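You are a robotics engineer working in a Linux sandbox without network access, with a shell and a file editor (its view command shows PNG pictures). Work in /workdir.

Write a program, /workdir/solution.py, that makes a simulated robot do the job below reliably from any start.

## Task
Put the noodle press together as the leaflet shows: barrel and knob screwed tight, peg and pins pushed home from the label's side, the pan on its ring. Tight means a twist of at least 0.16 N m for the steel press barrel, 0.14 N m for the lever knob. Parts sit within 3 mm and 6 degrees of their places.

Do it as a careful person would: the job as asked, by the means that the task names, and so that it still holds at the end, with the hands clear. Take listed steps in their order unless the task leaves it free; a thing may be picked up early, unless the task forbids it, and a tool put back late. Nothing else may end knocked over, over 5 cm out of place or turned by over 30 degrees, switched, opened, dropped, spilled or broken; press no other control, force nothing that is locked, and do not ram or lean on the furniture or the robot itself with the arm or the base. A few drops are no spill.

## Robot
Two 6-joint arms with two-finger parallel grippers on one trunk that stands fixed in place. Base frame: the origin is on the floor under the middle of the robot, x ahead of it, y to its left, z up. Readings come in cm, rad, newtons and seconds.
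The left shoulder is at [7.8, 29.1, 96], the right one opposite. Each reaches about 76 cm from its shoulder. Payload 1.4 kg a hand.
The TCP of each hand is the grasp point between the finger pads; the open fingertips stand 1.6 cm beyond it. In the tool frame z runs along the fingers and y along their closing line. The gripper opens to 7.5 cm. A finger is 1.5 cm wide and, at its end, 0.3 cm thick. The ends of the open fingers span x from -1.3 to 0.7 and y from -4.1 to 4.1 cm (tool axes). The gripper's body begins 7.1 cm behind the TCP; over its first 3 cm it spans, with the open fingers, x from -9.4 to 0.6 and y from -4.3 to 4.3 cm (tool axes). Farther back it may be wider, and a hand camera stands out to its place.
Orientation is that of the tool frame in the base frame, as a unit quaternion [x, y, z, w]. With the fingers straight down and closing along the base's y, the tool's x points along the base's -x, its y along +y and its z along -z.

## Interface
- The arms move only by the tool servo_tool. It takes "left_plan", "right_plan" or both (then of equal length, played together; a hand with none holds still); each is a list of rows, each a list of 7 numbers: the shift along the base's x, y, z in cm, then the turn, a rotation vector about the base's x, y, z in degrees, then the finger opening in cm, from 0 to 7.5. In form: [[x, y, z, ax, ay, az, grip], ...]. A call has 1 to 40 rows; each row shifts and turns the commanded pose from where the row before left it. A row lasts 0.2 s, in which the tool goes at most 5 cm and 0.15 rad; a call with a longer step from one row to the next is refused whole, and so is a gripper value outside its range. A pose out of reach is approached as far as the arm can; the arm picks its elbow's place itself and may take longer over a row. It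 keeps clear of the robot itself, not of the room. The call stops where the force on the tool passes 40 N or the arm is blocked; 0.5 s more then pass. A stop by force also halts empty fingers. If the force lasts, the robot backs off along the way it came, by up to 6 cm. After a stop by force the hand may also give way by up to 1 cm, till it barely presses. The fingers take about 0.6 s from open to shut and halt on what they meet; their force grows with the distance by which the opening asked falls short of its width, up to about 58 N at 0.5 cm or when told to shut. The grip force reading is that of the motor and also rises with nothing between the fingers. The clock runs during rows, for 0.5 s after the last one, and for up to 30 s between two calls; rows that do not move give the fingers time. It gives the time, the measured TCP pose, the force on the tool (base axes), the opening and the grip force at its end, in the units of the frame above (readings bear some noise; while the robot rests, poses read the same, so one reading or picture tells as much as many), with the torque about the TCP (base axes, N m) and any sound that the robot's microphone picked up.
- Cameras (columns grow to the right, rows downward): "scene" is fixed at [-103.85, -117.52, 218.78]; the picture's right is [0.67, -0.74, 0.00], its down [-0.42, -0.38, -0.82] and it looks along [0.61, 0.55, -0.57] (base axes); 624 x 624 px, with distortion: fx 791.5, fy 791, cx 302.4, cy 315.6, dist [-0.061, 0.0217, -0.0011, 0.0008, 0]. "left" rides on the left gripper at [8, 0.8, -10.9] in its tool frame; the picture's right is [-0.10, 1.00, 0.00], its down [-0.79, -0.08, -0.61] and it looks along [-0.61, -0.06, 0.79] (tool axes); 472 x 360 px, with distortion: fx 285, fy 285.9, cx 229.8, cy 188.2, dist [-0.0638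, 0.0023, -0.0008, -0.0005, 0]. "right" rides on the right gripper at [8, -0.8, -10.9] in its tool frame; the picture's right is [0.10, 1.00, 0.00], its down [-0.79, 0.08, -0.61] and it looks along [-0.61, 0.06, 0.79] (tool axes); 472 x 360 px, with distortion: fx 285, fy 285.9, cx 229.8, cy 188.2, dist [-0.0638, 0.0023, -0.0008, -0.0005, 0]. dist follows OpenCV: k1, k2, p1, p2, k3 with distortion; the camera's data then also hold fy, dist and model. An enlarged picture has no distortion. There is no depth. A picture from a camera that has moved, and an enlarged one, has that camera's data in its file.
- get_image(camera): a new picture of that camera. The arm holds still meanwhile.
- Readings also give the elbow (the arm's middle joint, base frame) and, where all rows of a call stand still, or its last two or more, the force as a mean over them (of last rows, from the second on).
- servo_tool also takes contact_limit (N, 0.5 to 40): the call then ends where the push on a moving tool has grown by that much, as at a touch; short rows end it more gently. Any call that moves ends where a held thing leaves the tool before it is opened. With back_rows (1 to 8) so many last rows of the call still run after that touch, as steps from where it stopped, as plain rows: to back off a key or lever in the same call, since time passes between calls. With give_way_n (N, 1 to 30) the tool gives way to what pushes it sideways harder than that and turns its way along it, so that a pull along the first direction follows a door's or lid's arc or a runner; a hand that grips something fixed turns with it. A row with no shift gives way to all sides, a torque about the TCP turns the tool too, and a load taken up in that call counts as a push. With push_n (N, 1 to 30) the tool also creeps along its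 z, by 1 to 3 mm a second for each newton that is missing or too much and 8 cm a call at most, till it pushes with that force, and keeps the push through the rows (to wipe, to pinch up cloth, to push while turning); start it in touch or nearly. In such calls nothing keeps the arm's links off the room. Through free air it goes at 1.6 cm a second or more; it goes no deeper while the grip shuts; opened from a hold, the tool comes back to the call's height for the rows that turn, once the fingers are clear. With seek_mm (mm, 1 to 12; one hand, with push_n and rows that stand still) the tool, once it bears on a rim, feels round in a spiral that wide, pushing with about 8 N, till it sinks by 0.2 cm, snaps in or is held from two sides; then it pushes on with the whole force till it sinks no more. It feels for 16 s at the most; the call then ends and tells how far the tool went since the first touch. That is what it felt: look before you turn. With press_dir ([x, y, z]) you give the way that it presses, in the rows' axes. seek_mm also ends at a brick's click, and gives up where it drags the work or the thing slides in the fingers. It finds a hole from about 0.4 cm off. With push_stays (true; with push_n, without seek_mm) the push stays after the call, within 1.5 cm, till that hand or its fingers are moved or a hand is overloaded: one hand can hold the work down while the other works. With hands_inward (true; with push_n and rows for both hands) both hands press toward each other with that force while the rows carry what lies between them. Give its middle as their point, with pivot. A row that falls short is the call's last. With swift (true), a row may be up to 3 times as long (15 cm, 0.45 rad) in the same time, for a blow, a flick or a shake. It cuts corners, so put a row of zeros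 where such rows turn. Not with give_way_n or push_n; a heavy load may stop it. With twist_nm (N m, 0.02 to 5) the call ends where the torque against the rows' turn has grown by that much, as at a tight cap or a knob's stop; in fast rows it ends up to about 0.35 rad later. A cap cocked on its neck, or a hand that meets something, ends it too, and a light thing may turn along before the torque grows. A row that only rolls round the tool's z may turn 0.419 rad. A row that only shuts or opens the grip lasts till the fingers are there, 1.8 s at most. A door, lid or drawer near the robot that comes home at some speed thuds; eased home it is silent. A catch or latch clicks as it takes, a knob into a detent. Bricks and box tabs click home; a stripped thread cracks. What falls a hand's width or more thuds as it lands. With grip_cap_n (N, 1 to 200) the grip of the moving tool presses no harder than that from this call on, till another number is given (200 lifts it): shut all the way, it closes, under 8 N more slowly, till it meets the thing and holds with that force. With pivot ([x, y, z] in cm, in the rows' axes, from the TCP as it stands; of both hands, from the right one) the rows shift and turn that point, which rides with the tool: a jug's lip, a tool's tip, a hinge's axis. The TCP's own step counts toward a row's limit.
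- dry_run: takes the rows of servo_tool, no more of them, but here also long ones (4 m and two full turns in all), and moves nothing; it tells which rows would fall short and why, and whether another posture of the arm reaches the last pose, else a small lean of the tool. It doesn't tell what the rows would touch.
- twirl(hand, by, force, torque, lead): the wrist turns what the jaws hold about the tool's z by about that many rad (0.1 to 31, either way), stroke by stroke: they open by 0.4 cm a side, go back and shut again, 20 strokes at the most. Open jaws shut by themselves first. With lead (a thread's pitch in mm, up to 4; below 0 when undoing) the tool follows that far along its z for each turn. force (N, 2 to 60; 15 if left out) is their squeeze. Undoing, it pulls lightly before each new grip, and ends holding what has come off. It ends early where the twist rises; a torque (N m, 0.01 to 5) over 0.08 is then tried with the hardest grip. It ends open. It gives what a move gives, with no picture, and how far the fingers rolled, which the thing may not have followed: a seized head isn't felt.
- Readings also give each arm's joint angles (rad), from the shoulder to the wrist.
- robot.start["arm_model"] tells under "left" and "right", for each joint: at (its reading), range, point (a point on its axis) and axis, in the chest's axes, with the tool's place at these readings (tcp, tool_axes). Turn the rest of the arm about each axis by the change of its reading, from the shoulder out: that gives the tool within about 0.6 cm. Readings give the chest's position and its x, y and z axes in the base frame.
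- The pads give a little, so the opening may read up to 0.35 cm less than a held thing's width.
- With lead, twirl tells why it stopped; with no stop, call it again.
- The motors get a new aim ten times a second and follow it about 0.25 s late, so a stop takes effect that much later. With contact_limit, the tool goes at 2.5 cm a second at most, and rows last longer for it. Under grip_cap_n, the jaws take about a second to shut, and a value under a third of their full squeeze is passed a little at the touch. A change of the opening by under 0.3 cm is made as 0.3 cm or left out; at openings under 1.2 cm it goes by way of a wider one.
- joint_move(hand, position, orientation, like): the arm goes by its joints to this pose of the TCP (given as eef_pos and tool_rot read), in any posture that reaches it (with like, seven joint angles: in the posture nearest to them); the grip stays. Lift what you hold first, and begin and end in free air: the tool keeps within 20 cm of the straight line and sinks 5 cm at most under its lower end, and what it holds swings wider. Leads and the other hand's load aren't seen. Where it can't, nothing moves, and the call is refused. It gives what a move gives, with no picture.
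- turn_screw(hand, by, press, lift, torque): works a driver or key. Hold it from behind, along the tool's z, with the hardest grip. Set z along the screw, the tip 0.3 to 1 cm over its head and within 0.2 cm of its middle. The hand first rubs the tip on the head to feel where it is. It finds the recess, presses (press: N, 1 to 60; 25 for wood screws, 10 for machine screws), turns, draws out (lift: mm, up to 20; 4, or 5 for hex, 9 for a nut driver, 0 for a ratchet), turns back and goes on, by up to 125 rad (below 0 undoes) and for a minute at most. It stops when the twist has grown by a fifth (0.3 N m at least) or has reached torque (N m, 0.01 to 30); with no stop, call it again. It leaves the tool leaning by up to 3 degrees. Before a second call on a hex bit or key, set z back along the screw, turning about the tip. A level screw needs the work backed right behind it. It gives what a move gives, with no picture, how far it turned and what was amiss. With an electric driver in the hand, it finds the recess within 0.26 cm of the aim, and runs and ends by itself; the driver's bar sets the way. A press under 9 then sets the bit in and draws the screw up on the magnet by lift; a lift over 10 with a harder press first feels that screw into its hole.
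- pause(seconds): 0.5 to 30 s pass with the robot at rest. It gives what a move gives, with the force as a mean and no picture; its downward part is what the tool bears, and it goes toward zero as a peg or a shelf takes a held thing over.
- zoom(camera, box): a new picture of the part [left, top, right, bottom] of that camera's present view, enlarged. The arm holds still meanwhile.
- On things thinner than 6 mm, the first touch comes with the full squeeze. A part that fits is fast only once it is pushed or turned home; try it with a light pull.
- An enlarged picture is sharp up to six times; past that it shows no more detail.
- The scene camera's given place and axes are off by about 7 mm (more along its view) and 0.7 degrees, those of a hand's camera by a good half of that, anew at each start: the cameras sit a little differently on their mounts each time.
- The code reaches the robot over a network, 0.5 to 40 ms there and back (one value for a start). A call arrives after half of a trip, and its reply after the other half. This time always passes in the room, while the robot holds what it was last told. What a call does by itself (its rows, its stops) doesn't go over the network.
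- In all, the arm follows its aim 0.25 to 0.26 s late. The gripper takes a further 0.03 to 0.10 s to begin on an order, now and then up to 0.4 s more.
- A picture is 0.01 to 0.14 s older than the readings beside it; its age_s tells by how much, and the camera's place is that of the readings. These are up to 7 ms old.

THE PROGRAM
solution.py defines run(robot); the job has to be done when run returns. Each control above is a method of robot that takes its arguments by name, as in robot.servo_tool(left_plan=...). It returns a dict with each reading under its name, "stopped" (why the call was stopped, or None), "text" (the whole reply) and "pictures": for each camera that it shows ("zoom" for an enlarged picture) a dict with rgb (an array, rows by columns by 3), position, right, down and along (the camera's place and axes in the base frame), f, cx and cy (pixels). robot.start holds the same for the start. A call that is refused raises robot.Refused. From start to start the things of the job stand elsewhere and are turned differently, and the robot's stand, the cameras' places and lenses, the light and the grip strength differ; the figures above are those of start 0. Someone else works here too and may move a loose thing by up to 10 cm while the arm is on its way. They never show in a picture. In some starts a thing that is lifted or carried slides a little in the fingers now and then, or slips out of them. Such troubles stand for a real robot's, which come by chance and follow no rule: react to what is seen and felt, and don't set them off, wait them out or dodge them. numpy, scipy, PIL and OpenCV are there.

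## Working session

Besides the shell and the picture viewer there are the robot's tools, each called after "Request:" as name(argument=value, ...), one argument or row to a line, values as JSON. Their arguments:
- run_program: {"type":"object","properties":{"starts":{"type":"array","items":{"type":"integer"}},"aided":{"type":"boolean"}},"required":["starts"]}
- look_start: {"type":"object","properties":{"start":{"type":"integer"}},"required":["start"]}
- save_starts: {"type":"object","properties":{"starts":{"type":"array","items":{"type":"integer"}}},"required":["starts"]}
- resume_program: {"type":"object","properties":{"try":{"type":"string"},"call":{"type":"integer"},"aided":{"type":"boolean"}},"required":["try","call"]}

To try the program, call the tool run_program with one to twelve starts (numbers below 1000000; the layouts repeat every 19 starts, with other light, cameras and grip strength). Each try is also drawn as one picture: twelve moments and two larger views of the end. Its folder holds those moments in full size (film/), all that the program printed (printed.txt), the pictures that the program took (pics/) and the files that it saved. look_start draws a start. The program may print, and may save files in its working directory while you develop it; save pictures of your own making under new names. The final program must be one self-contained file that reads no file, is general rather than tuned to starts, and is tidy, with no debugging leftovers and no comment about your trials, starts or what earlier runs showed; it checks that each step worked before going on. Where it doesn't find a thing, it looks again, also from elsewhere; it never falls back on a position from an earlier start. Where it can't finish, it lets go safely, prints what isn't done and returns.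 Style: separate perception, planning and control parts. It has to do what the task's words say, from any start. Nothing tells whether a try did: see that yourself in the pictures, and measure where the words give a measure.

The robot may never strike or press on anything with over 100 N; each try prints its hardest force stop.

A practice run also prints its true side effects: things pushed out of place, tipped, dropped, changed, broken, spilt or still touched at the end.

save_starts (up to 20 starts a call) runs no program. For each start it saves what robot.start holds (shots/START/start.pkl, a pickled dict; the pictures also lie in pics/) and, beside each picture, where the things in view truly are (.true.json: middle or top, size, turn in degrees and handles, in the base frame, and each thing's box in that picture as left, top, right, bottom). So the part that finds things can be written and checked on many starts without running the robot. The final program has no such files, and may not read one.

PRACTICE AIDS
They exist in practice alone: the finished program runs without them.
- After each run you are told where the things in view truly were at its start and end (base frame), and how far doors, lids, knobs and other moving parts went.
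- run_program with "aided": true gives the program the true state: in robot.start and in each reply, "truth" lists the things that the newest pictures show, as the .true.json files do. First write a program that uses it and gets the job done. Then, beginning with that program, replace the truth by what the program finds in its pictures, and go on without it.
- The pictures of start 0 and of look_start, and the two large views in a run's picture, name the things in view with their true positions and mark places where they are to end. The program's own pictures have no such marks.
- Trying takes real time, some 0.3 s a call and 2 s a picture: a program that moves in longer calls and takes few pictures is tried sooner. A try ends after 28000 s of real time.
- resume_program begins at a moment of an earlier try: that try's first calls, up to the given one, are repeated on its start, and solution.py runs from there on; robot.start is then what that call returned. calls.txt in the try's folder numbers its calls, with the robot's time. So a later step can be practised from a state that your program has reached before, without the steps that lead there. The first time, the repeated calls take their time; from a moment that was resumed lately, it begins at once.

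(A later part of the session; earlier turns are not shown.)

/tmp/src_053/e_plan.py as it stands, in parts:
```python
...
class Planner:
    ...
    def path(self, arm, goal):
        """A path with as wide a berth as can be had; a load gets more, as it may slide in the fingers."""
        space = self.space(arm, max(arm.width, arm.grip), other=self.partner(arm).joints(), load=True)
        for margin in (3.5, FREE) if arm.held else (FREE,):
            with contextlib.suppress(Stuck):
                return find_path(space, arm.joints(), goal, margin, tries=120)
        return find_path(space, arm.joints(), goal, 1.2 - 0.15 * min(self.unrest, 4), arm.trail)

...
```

```bash
cd /workdir; cat dev/pics.py; cat dev/off.py; cat dev/hooks.py; cat dev/exp1.py; cat src/h_main.py
```

```text
"""python3 dev/pics.py RUN call... -> /tmp/v.png"""
import sys,glob,os,cv2,numpy as np
d='/workdir/runs/'+sys.argv[1]
calls=[int(l.split()[0]) for l in open(d+'/calls.txt') if l.split()[-1] in('get_image','zoom')]
fs=sorted((f for f in glob.glob(d+'/pics/*.png') if int(os.path.basename(f).split('_')[0])>0),key=lambda f:int(os.path.basename(f).split('_')[0]))
assert len(fs)==len(calls),(len(fs),len(calls))
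m=dict(zip(calls,fs)); ims=[cv2.resize(cv2.imread(m[int(c)]),(472,360)) for c in sys.argv[2:]]
n=2 if len(ims) in(2,4) else min(len(ims),3); ims+=[0*ims[0]]*(-len(ims)%n)
cv2.imwrite('/tmp/v.png',np.vstack([np.hstack(ims[i:i+n]) for i in range(0,len(ims),n)]))
"""offline: exec the sources + hooks; ck(path) restores a checkpoint"""
import glob as _g
for _f in sorted(_g.glob('/workdir/src/*.py')): exec(compile(open(_f).read(),_f,'exec'))
exec(open('/workdir/dev/hooks.py').read()); DEV['log']='/dev/stdout'; Rig.play=_play; fit=_fit
def ck(run,name): return restore(None,'/workdir/runs/%s/ck_%s.pkl'%(run,name))
def plan_map(job,extra=(),k=7):
    """top view: x up, y left"""
    im=np.full((90*k,150*k,3),255,np.uint8); P=lambda p:np.round(np.c_[(90-p[:,1])*k,(100-p[:,0])*k]).astype(np.int32)
    for p in P(job.room.off_bench): cv2.circle(im,tuple(p),1,(150,150,150),-1)
    for b in job.room.bodies:
        for h in b.shape.hulls: cv2.polylines(im,[cv2.convexHull(P(apply(b.pose(),h)))],True,(0,0,200) if b.kind in FIXTURES else (0,0,0))
    for pl in extra: cv2.polylines(im,[P(apply(on_bench(*pl),at_height(oblong(-15,15,-7.5,7.5),0)))],True,(0,160,0))
    return im
def moves(run):
    out=[]
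    with open('/workdir/runs/%s/moves.pkl'%run,'rb') as f:
        while True:
            try: out.append(pickle.load(f))
            except EOFError: return out
def pictures_of(run,job,first,last):
    """Pictures of a run rebuilt with a checkpoint's calibration: {call: Picture}"""
    d='/workdir/runs/'+run
    calls=[int(l.split()[0]) for l in open(d+'/calls.txt') if l.split()[-1] in('get_image','zoom')]
    fs=sorted((f for f in _g.glob(d+'/pics/*.png') if int(os.path.basename(f).split('_')[0])>0),key=lambda f:int(os.path.basename(f).split('_')[0]))
    ms=moves(run); out={}
    for c,f in zip(calls,fs):
        if not first<=c<=last: continue
        data=json.load(open(f[:-4]+'.json')); data['rgb']=cv2.imread(f)[...,::-1]; st={}; reads={}
        for h,a in job.arms.items():
            m=[m for m in ms if m['hand']==h and m['call']<c]
            m=m[-1] if m else dict([m for m in ms if m['hand']==h][0],width=7.5); 
            read=m['read'] if m['call']<c else m['read0']; reads[h]=read
            st[h]=Stance(a.calibration,read,np.clip(2*(m['aims'][-1]-read-m['bias'])/m['friction'],-1,1),m['width'])
        h=min(HANDS,key=lambda h:norm((forward(h,reads[h])@job.arms[h].camera)[:3,3]-data['position']))
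        out[c]=Picture(data,h,st,job.arms[h].calibration.mount,forward(h,reads[h]))
    return out
def at_call(run,job,call):
    """set the arms as they stood after a call"""
    ms=moves(run)
    for h,a in job.arms.items():
        m=[m for m in ms if m['hand']==h and m['call']<=call][-1]
        a.read,a.aim,a.width,a.bias,a.friction=m['read'],m['aims'][-1],m['width'],m['bias'],m['friction']; a.grip=a.width
        a.stance=Stance(a.calibration,a.read,a.strain(),a.width)
# ---- dev hooks
import pickle, time, json, traceback, os
np.set_printoptions(precision=2, suppress=True, linewidth=200)
exec(open('/workdir/dev/truth.py').read())
DEV=dict(n=0,calls=0,t0=time.time(),truth={})
def say(*w):
    with open(DEV.get('log','log.txt'),'a') as f: print('[%d]'%DEV['calls'],*[(round(x,2) if isinstance(x,float) else x) for x in w],file=f)
def draw(pic,bodies,im=None,col=(0,255,255),k=1,others=None):
    im=cv2.resize(pic.rgb,None,fx=k,fy=k,interpolation=cv2.INTER_CUBIC) if im is None else im
    for b in bodies:
        v=pic.view_of(b); P,n=outline(pic,b.shape,v,[o for o in (others or bodies) if o is not b],300)
        for u in pic.project(apply(v,P)): cv2.circle(im,tuple(np.round(((u+.5)*k-.5)*16).astype(int)),8,col,-1,cv2.LINE_AA,4)
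    return im
_fit=fit
def sheet(pictures,targets,bodies):
    ims=[cv2.resize(draw(p,targets,others=bodies),(472,360)) for p in pictures[:4]]
    if len(ims)==3: ims.append(0*ims[0])
    return np.hstack(ims) if len(ims)<3 else np.vstack([np.hstack(ims[:2]),np.hstack(ims[2:])])
def fit(pictures,targets,bodies,*a,**k):
    r=_fit(pictures,targets,bodies,*a,**k)
    if not pictures or __import__('sys')._getframe(1).f_code.co_name in('find','fit_held','fit_jointly'): return r
    cv2.imwrite('fit_%04d_%s.jpg'%(DEV['calls'],targets[-1].kind),sheet(pictures,targets,bodies)[...,::-1],[1,90])
    return r
_joint=fit_jointly
def fit_jointly(pictures,targets,bodies,also):
    r=_joint(pictures,targets,bodies,also)
    if pictures and DEV.get('log')!='/dev/stdout': cv2.imwrite('fit_%04d_%s.jpg'%(DEV['calls'],targets[-1].kind),sheet(pictures,targets,bodies)[...,::-1],[1,90])
    return r
class Spy:
    def __init__(s,robot): s._r=robot; s.start=robot.start; s.Refused=robot.Refused
    def __getattr__(s,name):
        f=getattr(s._r,name)
        def g(**k):
            DEV['calls']+=1; r=f(**k); DEV['last']=r; DEV['time']=r.get('time',DEV.get('time',0))
            snd=[l for l in r['text'].split('\n') if any(w in l.lower() for w in('sound','heard','microph','reach'))]
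            if snd or r.get('stopped'): say('!!',snd,r.get('stopped'))
            return r
        return g
def truth_room(job,things,noise=1.0):
    rng=np.random.default_rng(0); room=job.room; room.bodies.clear(); room.missing=[]
    for t in things:
        if t['name'] not in KIND: continue
        b=Body(KIND[t['name']],np.eye(4),np.ones(6)); stand_on_bench(b,moved(true_pose(t),noise*np.r_[rng.normal(size=2)*.2,0]),on_top(.3,2)); room.bodies.append(b)
        if b.kind=='stand': room.stand=b
    g=np.array([(x,y) for x in np.arange(10,90,1.5) for y in np.arange(-60,90,1.5)]); ins=(g[:,0]>21)&(g[:,0]<73)&(g[:,1]>-42)&(g[:,1]<72)
    room.bench,room.off_bench=g[ins],g[~ins]
class _P(pickle.Pickler):
    def persistent_id(s,o):
        if isinstance(o,Spy): return 'robot'
        if isinstance(o,type) and o.__name__ in globals() and globals()[o.__name__] is o and o.__module__==Job.__module__: return 'class:'+o.__name__
        for k,v in SHAPES.items():
            if o is v: return 'shape:'+k
    def reducer_override(s,o):
        if type(o).__module__==Job.__module__ and not isinstance(o,type): return object.__new__,(type(o),),({**o.__dict__,'_tones':None,'_paints':None} if isinstance(o,Picture) else o.__dict__)
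        return NotImplemented
def checkpoint(job,name):
    job.planner.known_grasps={}
    with open('ck_%s.pkl'%name.replace(' ','_'),'wb') as f: _P(f).dump((DEV['calls'],job))
    say('CHECKPOINT',name,'real %.0f s'%(time.time()-DEV['t0']))
def restore(robot,path):
    class U(pickle.Unpickler):
        def persistent_load(s,p): return robot if p=='robot' else globals()[p[6:]] if p[0]=='c' else SHAPES[p[6:]]
    DEV['calls'],job=U(open(path,'rb')).load(); return job
def snap(job,name,cams=('left','right')):
    ims=[job.rig.picture(c) for c in cams]
    cv2.imwrite('snap_%04d_%s.jpg'%(DEV['calls'],name.replace(' ','_')),np.hstack([p.rgb for p in ims])[...,::-1],[1,92])
def in_stand(job,v): return job.room.stand.pose()[:3,:3].T@v
def log_push(job,arm,goal,inward,depths,tip=np.zeros(3)):
    for d in depths:
        job.rig.glide(arm,moved(goal,d*inward),pace=0.4,free=False)
        e=pose_error(goal,arm.tool(),tip); say('aim %+.1f'%d,'at',in_stand(job,e[:3]),'deg',in_stand(job,e[3:])/DEG,'F',in_stand(job,arm.force),'w',arm.width)

_play=Rig.play
def _logged(s,aims,*a,**k):
    pre={m:(m.aim.copy(),m.read.copy(),m.bias.copy(),m.friction.copy()) for m in aims}
    try: return _play(s,aims,*a,**k)
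    finally:
        with open('moves.pkl','ab') as f:
            for m,(a0,r0,b,fr) in pre.items(): pickle.dump(dict(call=DEV['calls'],hand=m.hand,who=[x.name for x in traceback.extract_stack()[-5:-1]],aim0=a0,read0=r0,aims=np.array(aims[m]),read=m.read.copy(),bias=b,friction=fr,pressing=m.pressing.copy(),held=m.held and m.held.kind,force=m.force,torque=m.torque,width=m.width),f)
Rig.play=_logged

def auto_restore(robot):
    """the checkpoint whose arms stand most as robot.start has them"""
    best=[]
    for f in sorted(glob.glob('/workdir/runs/*/ck_*.pkl'),reverse=True):
        if f.split('/')[3]<'039': break
        try: job=restore(robot,f)
        except Exception as e: say(f,repr(e)); continue
        best.append((max(norm(job.arms[h].tool_read[:3,3]-robot.start[h+'_eef_pos']) for h in HANDS),f))
        if best[-1][0]<0.03: break
    d,f=min(best); print('resumed',f,d); job=restore(robot,f); say('resumed',f,d); DEV['last']=robot.start
    assert d<1.0
    job.rig.note(robot.start); return job

def truth_log(job,kinds,cam='scene'):
    job.rig.robot.get_image(camera=cam); T=DEV['last'].get('truth') or []
    T=T['things'] if isinstance(T,dict) else T
    st=[t for t in T if KIND.get(t['name'])=='stand']
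    if not st: return say('truth: no stand',[t['name'] for t in T])
    S=true_pose(st[0]); out=[]
    for t in T:
        if KIND.get(t['name']) in kinds:
            P=inv(S)@true_pose(t)
            if norm(P[:2,3])<25: out+=[KIND[t['name']],P[:3,3],'yaw %.0f tilt %s'%(yaw_of(P)/DEG,t.get('tilt'))]
    say('TRUTH stand',st[0]['centre'],st[0]['yaw'],st[0].get('tilt'),*out)

NSTEPS=1
def todo(job):
    for a in job.arms.values(): a.trail=getattr(a,'trail',[])
    if isinstance(job.done,list):
        job.at=SEQUENCE.index(STEP_NAMED[job.done[-1].name])+1 if job.done else 0
        job.done={s.name for s in job.done}; job.attempt=0
    return list(range(getattr(job,'at',0),len(SEQUENCE)))
def label(i): return SEQUENCE[i].name+('' if SEQUENCE.index(SEQUENCE[i])==i else ' again%d'%i)
def run(robot):
    robot=Spy(robot); job=None
    try:
        if robot.start['time']>0: job=auto_restore(robot); upgrade(job)
        else:
            job=Job(robot); job.persist(job.take_stock)
            say([(b.kind,place_of(b.pose()).round(2)) for b in job.room.bodies],job.room.missing)
            checkpoint(job,'cal')
        if not job.room.seated: job.persist(job.place_stand); checkpoint(job,'stand')
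        for i in todo(job): job.persist(job.install,SEQUENCE[i]); job.at=i+1; checkpoint(job,label(i))
    except Exception as e: say(traceback.format_exc()); print(repr(e))
    try:
        job.stand_back()
    except Exception as e: say(traceback.format_exc()); print(repr(e))
    print('END',DEV['calls'],len(job.done))
def last_look(job):
    arm=job.arms['left']; job.park(job.arms['right']); arm.grip=0.0
    job.go(arm,job.planner.view(arm,apply(job.room.stand.pose(),[(2,-4,12),(4,-5,4),(15,0,22)]),(42,55),[job.room.stand.pose()[:3,0],Z],lowest=15)); snap(job,'end',['left'])
def upgrade(job):
    job.planner.unrest=0.0; job.trouble=None; job.rig.speed=1.0
    if not hasattr(job,'sights'):
        job.sights,job.focus,job.fast=[],None,False
    for b in job.room.bodies: b.drag=getattr(b,'drag',0.0)
    for a in job.arms.values():
        if not hasattr(a,'doubt'): a.doubt=2.0; a.bias=np.zeros(6)


def run(robot):
    job = Job(robot)
    try:
        job.persist(job.take_stock)
        job.persist(job.place_stand)
        for step in SEQUENCE:
            job.persist(job.install, step)
    except (Stuck, robot.Refused) as trouble:
        print("Gave up: %s." % trouble)
    finally:
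        job.stand_back()
    undone = [step.name for step in STEPS if step.name not in job.done]
    print("Not done: %s." % ", ".join(undone) if undone else "The noodle press is put together.")
```

```bash
cd /workdir; sed -n '520,900p' src/g_job.py
```

```text
        self.rig.follow({arm: arm.joints() + np.outer([0.5, 1.0], first * lead)}, free=False)
        for _ in range(12):
            before, short = short, self.shortfall(arm, step)
            lag = (lag + 0.2 - (before - short)) * (before - short < 0.15)
            say("feel", round(step.depth - short, 2), round(lag, 2), in_stand(self, pose_error(self.way(arm, step)[0][-1], arm.tool(), self.way(arm, step)[1])[:3]))
            if short < wanted or lag > (0.3 if short < step.depth + 0.2 else 0.7):
                break
            self.rig.nudge(arm, 0.2 * lead)

    def stir(self, arm, step, push, sway):
        """Sway the part's tip on the rim, and lean it toward its line while it is pushed inward; forces in N."""
        inward, tip, off = self.inward(step), self.way(arm, step)[1], self.off_line(arm, step)
        across, wrenches = np.cross(inward, self.room.stand.pose()[:3, 0]), []
        for i in range(20):
            side = sway * turn(inward, 0.7 * abs(i - 9))[:3, :3] @ across + off / max(norm(off), 0.15)
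            wiggle = arm.wrench(side, tip) + np.r_[0, 0, 0, 0.33 * np.sin(1.1 * i) * inward] * (step.kind not in DRIVEN)
            wrenches.append(min((19 - i) / 3, 1) * wiggle + arm.wrench(push * inward, tip))
        self.rig.press({arm: (np.tile(arm.joints(), (20, 1)), np.array(wrenches))})
        say("stirred", round(step.depth - self.shortfall(arm, step), 2), in_stand(self, pose_error(self.way(arm, step)[0][-1], arm.tool(), tip)[:3]))

    def feel_in(self, arm, step):
        """Bring the part's tip to the rim and, with a stir if need be, past it; tells whether it has passed."""
        wanted = max(step.depth - 0.45, 0.1)
        self.touch(arm, step, wanted)
        if step.kind in SCREWED:
            return norm(self.off_line(arm, step)) < 0.5
        for push, sway, reach in STIRS[:step.stirs]:
            if self.shortfall(arm, step) > wanted and norm(self.off_line(arm, step)) < reach:
                self.stir(arm, step, push, sway)
        if step.kind not in DRIVEN:
            return self.shortfall(arm, step) < max(wanted, 0.35) and norm(self.off_line(arm, step)) < 0.6
        self.sights = []
        self.look(arm, self.rig.other(arm))
        self.measure(arm, step, arm.held, 0.3 * HELD_SPREAD)
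        say("seen", round(step.depth - self.shortfall(arm, step), 2), in_stand(self, -self.off_line(arm, step)))
        return self.shortfall(arm, step) < step.depth - 0.25 and norm(self.off_line(arm, step)) < 0.25

    def push_in(self, arm, step):
        """Advance a part that has passed the rim with as much force as it takes; tells whether it is home."""
        (*_, goal), tip = self.way(arm, step)
        inward, force, sliding, short = self.inward(step), 0.0, 0.0, self.shortfall(arm, step)
        berth = self.room.stand.pose()[:3, :3] @ step.berth
        for _ in range(24):
            before, aim = short, max(short - 1.2, -0.25)
            target = moved(goal, berth * (aim > 0.3) - aim * inward)
            self.rig.press({arm: (self.rig.line(arm, [target], 0.4), arm.wrench(force * inward, tip))})
            short = self.shortfall(arm, step)
            say("push", round(force, 1), "at", in_stand(self, pose_error(goal, arm.tool(), tip)[:3]), in_stand(self, pose_error(goal, arm.tool())[3:]) / DEG, "F", in_stand(self, arm.force))
            sliding = force if before - short > 0.3 else sliding
            most = sliding + step.firm if short < 0.2 else 24.0 if short < step.depth - 0.7 else 10.0
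            if before - short < 0.1 and force >= most or short < (-0.45 if step.firm else 0.3):
                break
            force = np.clip(force + min(5 * (short - aim - 0.15), 4) + 4 * (short < 0.2), 0, max(most, force))
        for force in (2.0, 3.5, 5.0) if berth.any() and short < 0.35 else ():
            self.rig.press({arm: (self.rig.line(arm, [goal], 0.4), arm.wrench(-force * unit(berth), tip))})
            say("snug", in_stand(self, pose_error(goal, arm.tool(), tip)[:3]))
            if pose_error(goal, arm.tool(), tip)[:3] @ unit(berth) < 0.05:
                break
        return short < 0.35 and (short > -0.45 or not step.firm)

    def back_up(self, arm, step):
        """Bring the other hand's fingertips to the far face of the press; gives its pose and their point."""
        other, stand, inward = self.rig.other(arm), self.room.stand, self.inward(step)
        tool, touch = self.planner.backing(other, step, arm.calibration.inverse(self.way(arm, step)[0][1:]))
        other.grip = BACKINGS[step.name][1]
        self.go(other, other.calibration.inverse(moved(tool, 4.0 * inward)))
        self.rig.glide(other, moved(tool, 1.5 * inward), pace=0.8)
        other.stance.slack.spread = spread6(0.3, 0.4)
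        seen = fit([self.rig.picture(other.hand)], [stand, *self.room.seated.values()], self.room.bodies, [other.stance.slack], fixed=True)
        say("backer", [(round(q, 2), n) for q, n in seen.values()], other.stance.slack.value, (inv(stand.pose()) @ tool)[:3, :3].T.ravel())
        tool = tool @ inv(twist(other.stance.slack.value))
        self.rig.glide(other, moved(tool, 0.3 * inward), pace=0.5)
        self.rig.settle(other, moved(tool, 0.2 * inward), touch, within=0.25, angle=2.0, axis=inward, along=0.15, tries=3)
        return tool, touch

    def drive(self, arm, step):
        """Push a peg or pin in while the other hand pushes back; tells whether it is felt, or else seen, to be home."""
        (*_, goal), tip = self.way(arm, step)
        other, inward, short = self.rig.other(arm), self.inward(step), self.shortfall(arm, step)
        tool, touch = self.back_up(arm, step)
        body, force, balance = arm.held, 0.0, 0.0
        try:
            for _ in range(60):
                before, target = short, moved(goal, -max(short - 0.5, -0.3) * inward)
                self.rig.press({arm: (self.rig.line(arm, [target], 0.3), arm.wrench(force * inward, tip)),
                                other: (other.joints()[None], other.wrench(-max(force + balance, 0) * inward, touch))})
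                miss = pose_error(arm.tool(), goal, tip)[:3]
                yielded = pose_error(tool, other.tool(), touch)[:3] @ inward
                short = miss @ inward + max(yielded, 0) * (force > 3)
                say("drive", force, balance, "at", in_stand(self, -miss), in_stand(self, pose_error(goal, arm.tool())[3:]) / DEG, "F", in_stand(self, arm.force),
                    "back", in_stand(self, pose_error(tool, other.tool(), touch)[:3]), "F", in_stand(self, other.force))
                balance = np.clip(balance + 4 * (yielded - np.clip(yielded, -0.35, 0.15)) * (force > 0), -3, 5)
                stalled = before - short < 0.2
                if stalled and short < 0.25 and force >= np.clip(body.drag + step.firm, 12, 26):
                    return True
                if stalled and force >= 30 or norm(np.cross(miss, inward)) > 0.8 or yielded > 1.2:
                    break
                force, body.drag = force + 2.0 * stalled, force if short > 0.5 else body.drag
        finally:
            self.rig.relax(arm, other)
            self.rig.glide(other, moved(other.tool(), 4.0 * inward), free=False)
        self.look_anew(arm, step, step.seat[:3, 3] - 0.3 * step.inward)
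        return self.shortfall(arm, step) < 0.17

    def is_caught(self, arm):
        """Whether the held part withstands being lifted off its thread and led to either side."""
        places, along, lift = [], self.room.stand.pose()[:3, 0], 0.5 * Z
        self.rig.relax(arm)
        tool = arm.tool()
        for offset in (lift, lift + 0.9 * along, lift - 0.9 * along, lift, 0.3 * lift):
            self.rig.glide(arm, moved(tool, offset), pace=0.5, free=False)
            places.append(arm.tool()[:3, 3] @ along)
            say("shove", in_stand(self, (arm.tool() - tool)[:3, 3]))
        say("caught?", places[1] - places[2])
        return places[1] - places[2] < 0.9

    def screw(self, arm, step):
        """Turn the part on stroke by stroke till it withstands the tightening torque; tells whether the thread took.

        The torque swings the lever through its play, so the last grip closes across the press and draws it back."""
        body, goal, stand = arm.held, self.way(arm, step)[0][-1], self.room.stand.pose()
        seat, grasp, down = goal @ body.local(), inv(body.local()), np.r_[-3 * Z, 0, 0, 0]
        self.park(self.rig.other(arm))
        back, on = self.planner.roll_range(arm, goal, arm.held_width + 1.6, [body])
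        crosswise = max(np.linspace(back, max(on - 0.5, back), 20),
                        key=lambda angle: abs((seat @ turn(Z, -angle) @ grasp)[:3, 1] @ stand[:3, 1]))
        say("range", back, on, crosswise)

        def rolled():
            return wrap(yaw_of(goal) - yaw_of(arm.tool()) - (back + on) / 2) + (back + on) / 2

        def arc(start, end, pace, height):
            angles = np.linspace(start, end, int(abs(end - start) / pace) + 2)
            return arm.calibration.inverse(np.array([moved(seat @ turn(Z, -a) @ grasp, height * Z) for a in angles]))

        def stroke(angles, **stops):
            """Turn on through some angles; tells whether the torque has come."""
            height = max((arm.tool() - goal)[2, 3], 0)
            for start, end in zip(angles, angles[1:]):
                self.rig.press({arm: (arc(start, end, 0.05, height)[1:], down)}, **stops)
                say('stroke at', pose_error(goal, arm.tool())[:3], 'roll %.3f' % rolled(), 'F', arm.force, 'T', arm.torque, 'w', arm.width)
                if norm((arm.tool() - goal)[:2, 3]) > 1.0:
                    raise Stuck("the fingers walk off")
                if arm.torque[2] > TIGHT:
                    return True
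            return False

        def resists():
            """Turn on as far as the wrist goes; where the robot stops for torque, try again slowly."""
            for _ in range(8):
                if rolled() > on - 0.15 or stroke(rolled() + 0.04 * np.arange(4)):
                    break
                if arm.torque[2] < 0.6 * TIGHT:
                    with contextlib.suppress(Halted):
                        stroke(np.linspace(rolled(), on, 2 + int((on - rolled()) / 1.9)), twist_nm=0.2)
            return arm.torque[2] > TIGHT or rolled() < on - 0.15

        def regrip(angle):
            self.rig.relax(arm)
            self.rig.set_grip(arm, arm.held_width + 1.6)
            self.rig.follow({arm: arc(rolled(), angle, 0.12, 0.3)}, free=False)
            self.rig.set_aim(arm, arm.aim)
            self.rig.set_grip(arm, 0.0)
            if not arm.holds():
                raise Stuck("the %s has left the fingers" % body.kind)

        arm.weight = 0.0
        for count in range(int(60 / max(on - back, 1.0))):
            tightens = resists()
            sunk = (arm.tool() - goal)[2, 3] < (-0.3 if self.fast else 0.15)
            if not count and (sunk or not self.is_caught(arm)):
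                return False
            self.fast = True
            if tightens:
                regrip(crosswise)
                if stroke(rolled() + 0.035 * np.arange(8)):
                    self.rig.relax(arm)
                    centred = moved(seat @ turn(Z, -rolled()) @ grasp, -stand[:3, :3] @ self.guidance(step))
                    say("to centre", in_stand(self, pose_error(centred, arm.tool())[:3]))
                    centred[2, 3] = arm.tool()[2, 3]
                    self.rig.settle(arm, centred, within=0.08, angle=3.0, along=0.4, spin=20.0, tries=5)
                    self.rig.press({arm: (np.tile(arm.joints(), (2, 1)), 2 * down)})
                    say("centred", in_stand(self, pose_error(centred, arm.tool())[:3]), arm.torque)
                    return True
            regrip(back)
        raise Stuck("the %s does not tighten" % body.kind)

    def look_anew(self, arm, step, point=None):
        """After a touch, measure the held part afresh and from a new side."""
        self.watch(arm, step, point)
        self.sights = []
        self.look(arm, self.rig.other(arm))
        if point is None and self.check_hold(arm, self.sights) > 1.2:
            raise Stuck("the %s has shifted in the fingers" % step.kind)
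        self.measure(arm, step, arm.held, HELD_SPREAD)

    def enter(self, arm, step):
        """Take the held part through one stage of its way, with new aims as long as it stays on the rim."""
        finish = self.screw if step.kind in SCREWED else self.drive if step.kind in DRIVEN else self.push_in
        for attempt in range(8):
            inward = self.inward(step)
            if not self.fast:
                self.aim(arm, step, np.cross(inward, self.planner.random.normal(size=3)) * 0.015 * attempt)
            passed = self.fast or self.feel_in(arm, step)
            home = passed and finish(arm, step)
            say("inserted", step.name, passed, home, "short by", self.shortfall(arm, step))
            self.fast = passed and step.kind in GRIPPED and self.shortfall(arm, step) < step.depth - 1.2
            if home or self.fast and attempt > 1 and self.shortfall(arm, step) < 1.2:
                return
            if not self.fast:
                self.rig.relax(arm)
                out = step.depth + step.hover + 0.2 - self.shortfall(arm, step)
                self.rig.glide(arm, moved(arm.tool(), -out * inward), pace=0.4, free=False)
                if step.kind in SCREWED:
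                    self.line_up(arm, step)
                else:
                    self.look_anew(arm, step)
        raise Stuck("the %s does not go in" % step.name)

    def set_on(self, arm, step):
        """Lower a part that only rests on its place, with a look at each height; one that is down is just slid."""
        is_down = norm(pose_error(arm.tool(), self.way(arm, step)[0][-1])[:3]) < 1.5
        for height in (0.0,) if is_down else (0.7, 0.2, 0.0):
            (*_, goal), tip = self.way(arm, step)
            self.rig.glide(arm, moved(goal, height * Z), pace=0.6, free=height > 0)
            self.rig.settle(arm, moved(goal, height * Z), tip, within=0.06 + 0.2 * height, angle=1.3, along=0.2)
            say("set on", height, in_stand(self, pose_error(goal, arm.tool(), tip)[:3]))
            if height:
                self.look(arm, self.rig.other(arm))
                self.measure(arm, step, arm.held, 0.5 * HELD_SPREAD)

    def insert(self, arm, step):
        """Take the held part to its seat and let go. On trouble, draw it out again unless it is fast."""
        try:
            if len(step.stages) > 1 and self.shortfall(arm, step.stages[0]) > 0.3:
                self.enter(arm, step.stages[0])
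                self.watch(arm, step)
            (self.set_on if step.kind == "pan" else self.enter)(arm, step)
        except (Stuck, self.rig.robot.Refused):
            self.rig.relax(*self.arms.values())
            if arm.held is None:
                raise
            if arm.holds() and not self.fast and (step.kind not in GRIPPED or self.shortfall(arm, step) > step.depth - 1.5):
                self.rig.glide(arm, *self.room.stand.pose() @ step.route[1::-1] @ inv(arm.held.local()), free=False)
            else:
                self.release(arm, step)
            raise
        self.release(arm, step)

    def release(self, arm, step):
        short = np.clip(self.shortfall(arm, step), 0, step.depth) * (step.kind not in SCREWED)
        arm.held.put(moved(step.seat, -short * step.inward), spread6(0.3, 3), carrier=self.room.stand)
        self.room.seated[step.name] = arm.held
        self.let_go(arm, step.opening, 4.0)

    def inspect(self, arm, step):
        """Look at a part in the press, if need be from several sides; gives how far it is off its seat, in cm.

        What a peg or pin stands proud counts twice, as it may work further out."""
        body, looks, in_view, self.sights = self.room.seated[step.name], [], False, []
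        believed = body.local()
        for attempt in range(3):
            if attempt or step.kind in SCREWED + DRIVEN + ("pan",):
                self.watch(arm, step, apply(believed, np.zeros(3) if step.kind in DRIVEN else body.shape.middle))
            body.put(believed if attempt < 2 or looks else step.seat, SEATED_SPREAD.get(step.kind, spread6(0.3, 3)), carrier=self.room.stand)
            self.look(*[self.rig.other(arm)] if attempt else self.arms.values())
            quality, count = self.measure(arm, step, body, body.error.spread * (1 + (in_view and not looks)))
            in_view = in_view or count > 25
            turned = untwist(inv(step.seat) @ body.local())[3:] * (1, step.kind not in DRIVEN, step.kind not in SCREWED)
            middle = apply(body.local(), step.middle) - apply(step.seat, step.middle)
            say("inspect", step.name, quality, middle, turned / DEG)
            if quality > 0.35:
                proud = -2 * (middle @ step.inward) * (step.kind in DRIVEN)
                looks.append((max(norm(middle), proud, norm(turned) / (18 * DEG)), body.local()))
                if looks[-1][0] < step.tolerance or len(looks) == 2:
                    break
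        if not looks:
            if in_view:
                self.room.lose(self.room.seated.pop(step.name))
            raise Stuck("the %s is not seen in the press" % step.name)
        off, pose = min(looks, key=lambda look: look[0])
        body.put(pose, spread6(0.1, 1), carrier=self.room.stand)
        return off

    def retake(self, step):
        """Grip a part again that is in the press."""
        body = self.room.seated[step.name]
        transfer = self.planner.mending(body, step)
        arm = transfer.arm
        arm.grip = transfer.width + step.opening
        self.begin_way(arm, backed(body.pose() @ transfer.grasp, 4.0)[None])
        self.watch(arm, step, apply(body.local(), body.shape.middle))
        self.inspect(arm, step)
        self.close_on(transfer)
        self.take_up(transfer)
        del self.room.seated[step.name]
        return arm

    def confirm(self, arm, step, tolerance):
        """Count a step as done only if its part is seen on its seat."""
        self.done.discard(step.name)
        if self.inspect(arm, step) > tolerance:
            raise Stuck("the %s is off its seat" % step.name)
        self.room.seated[step.name].put(step.seat, PLAY.get(step.kind, spread6(0.04, 0.3)), carrier=self.room.stand)
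        self.done.add(step.name)

    def install(self, step):
        """One try at a step. A part that is left off its seat is taken again on the next; one that is done is looked at."""
        if step.name in self.done:
            self.sights = []
            self.watch(self.arms["right"], step, step.seat[:3, 3] - 0.5 * step.inward)
            return self.confirm(self.arms["left"], step, step.tolerance)
        mending = step.name in self.room.seated
        if mending:
            arm = self.retake(step)
        else:
            arm = next((a for a in self.arms.values() if a.held), None)
            wants_new_grasp = self.attempt % 3 == 2
            if arm and (arm.held.kind != step.kind or wants_new_grasp):
                self.put_away(arm)
            arm = arm if arm and arm.held else self.fetch(step)
            self.line_up(arm, step)
        self.fast = mending and (step.kind in GRIPPED and self.shortfall(arm, step) < step.depth - 0.7 or step.kind in SCREWED)
        self.insert(arm, step)
        self.confirm(arm, step, step.tolerance + 0.05 * mending * self.attempt)

    # ---- the whole job

    def recover(self):
        """Press on nothing any more, notice what has left the fingers, and free what they have shut on unawares.

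        A halt for which no slip accounts may have shifted the stand."""
        self.rig.relax(*self.arms.values())
        emptied = [arm for arm in self.arms.values() if arm.held and not arm.holds()]
        for arm in emptied:
            self.room.lose(arm.held)
            arm.held = None
        if isinstance(self.trouble, Halted) and not emptied and self.room.stand:
            self.room.lose(self.room.stand)
        for arm in self.arms.values():
            if not arm.held and arm.width > arm.grip + 0.5:
                self.let_go(arm, 1.0, 3.0)
        self.trouble = None

    def persist(self, action, *arguments, tries=10):
        """Try something again and again, slower and less choosy, and find what has gone missing in between."""
        for attempt in range(tries):
            self.attempt, self.planner.unrest, self.rig.speed = attempt, 0.5 * attempt, 0.6 if attempt else 1.0
            try:
                if self.trouble:
                    self.recover()
                self.search()
                return action(*arguments)
            except (Stuck, self.rig.robot.Refused) as trouble:
                say("TROUBLE", trouble)
                self.trouble = trouble
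        raise self.trouble

    def stand_back(self):
        """Put down what is still held, and take both hands away from the work."""
        for action, arm in itertools.product((self.put_away, self.park), self.arms.values()):
            for _ in range(2):
                with contextlib.suppress(Stuck, self.rig.robot.Refused):
                    self.persist(action, arm, tries=2)
                    break
                self.room.missing.clear()
```

```bash
cd /workdir; cat > dev/contact.py <<'EOF'
"""python3 dev/contact.py RUN first last every [cols] -> /tmp/v.png : contact sheet of get_image pictures"""
import sys,glob,os,cv2,numpy as np
d='/workdir/runs/'+sys.argv[1]; a,b,e=map(int,sys.argv[2:5]); n=int(sys.argv[5]) if len(sys.argv)>5 else 8
L=[l.split() for l in open(d+'/calls.txt') if l.split()[-1] in('get_image','zoom')]
fs=sorted((f for f in glob.glob(d+'/pics/*.png') if int(os.path.basename(f).split('_')[0])>0),key=lambda f:int(os.path.basename(f).split('_')[0]))
P=[(l,f) for l,f in zip(L,fs) if a<=int(l[0])<=b and l[-1]=='get_image'][::e]
w=1600//n; ims=[]
for l,f in P:
    im=cv2.resize(cv2.imread(f),(w,w*360//472),interpolation=cv2.INTER_AREA); cv2.putText(im,l[0]+f.split('_')[-1][0],(2,12),0,.45,(0,255,255),1); ims.append(im)
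ims+=[0*ims[0]]*(-len(ims)%n)
cv2.imwrite('/tmp/v.png',np.vstack([np.hstack(ims[i:i+n]) for i in range(0,len(ims),n)])); print(len(P))
EOF
python3 dev/contact.py 053_start175 480 2070 10 9
```

```text
57
```

View /tmp/v.png

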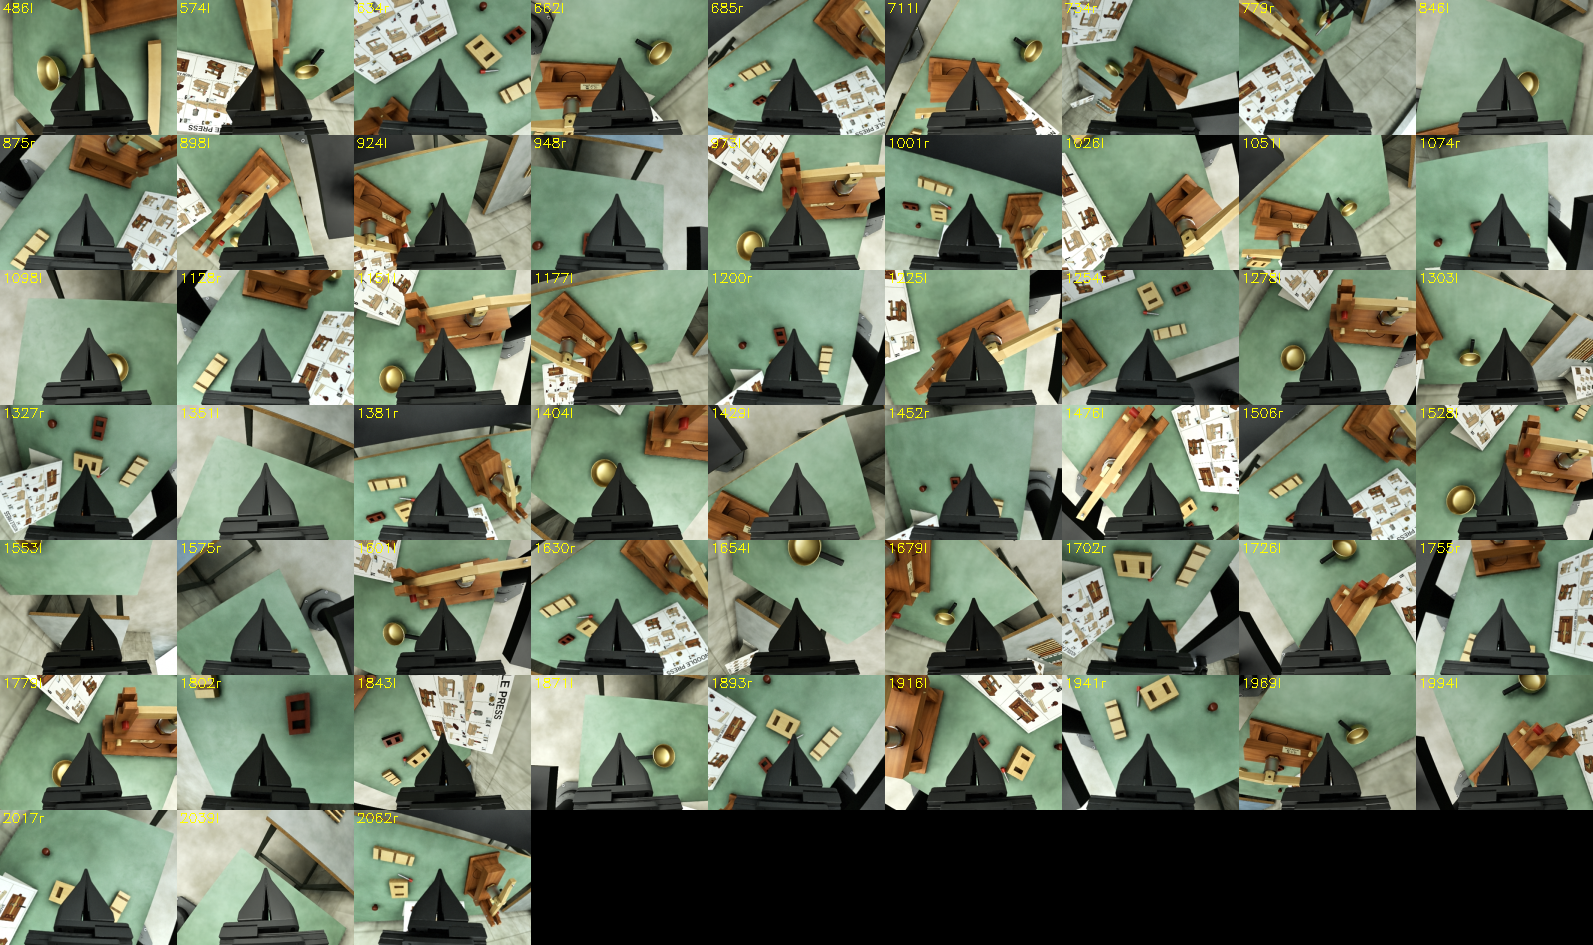

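```bash
cd /workdir; python3 dev/contact.py 053_start175 590 660 1 7; cp /tmp/v.png /tmp/v1.png; python3 dev/pics.py 053_start175 634 1702 1893 1254 2062 1843
```

```text
18
```

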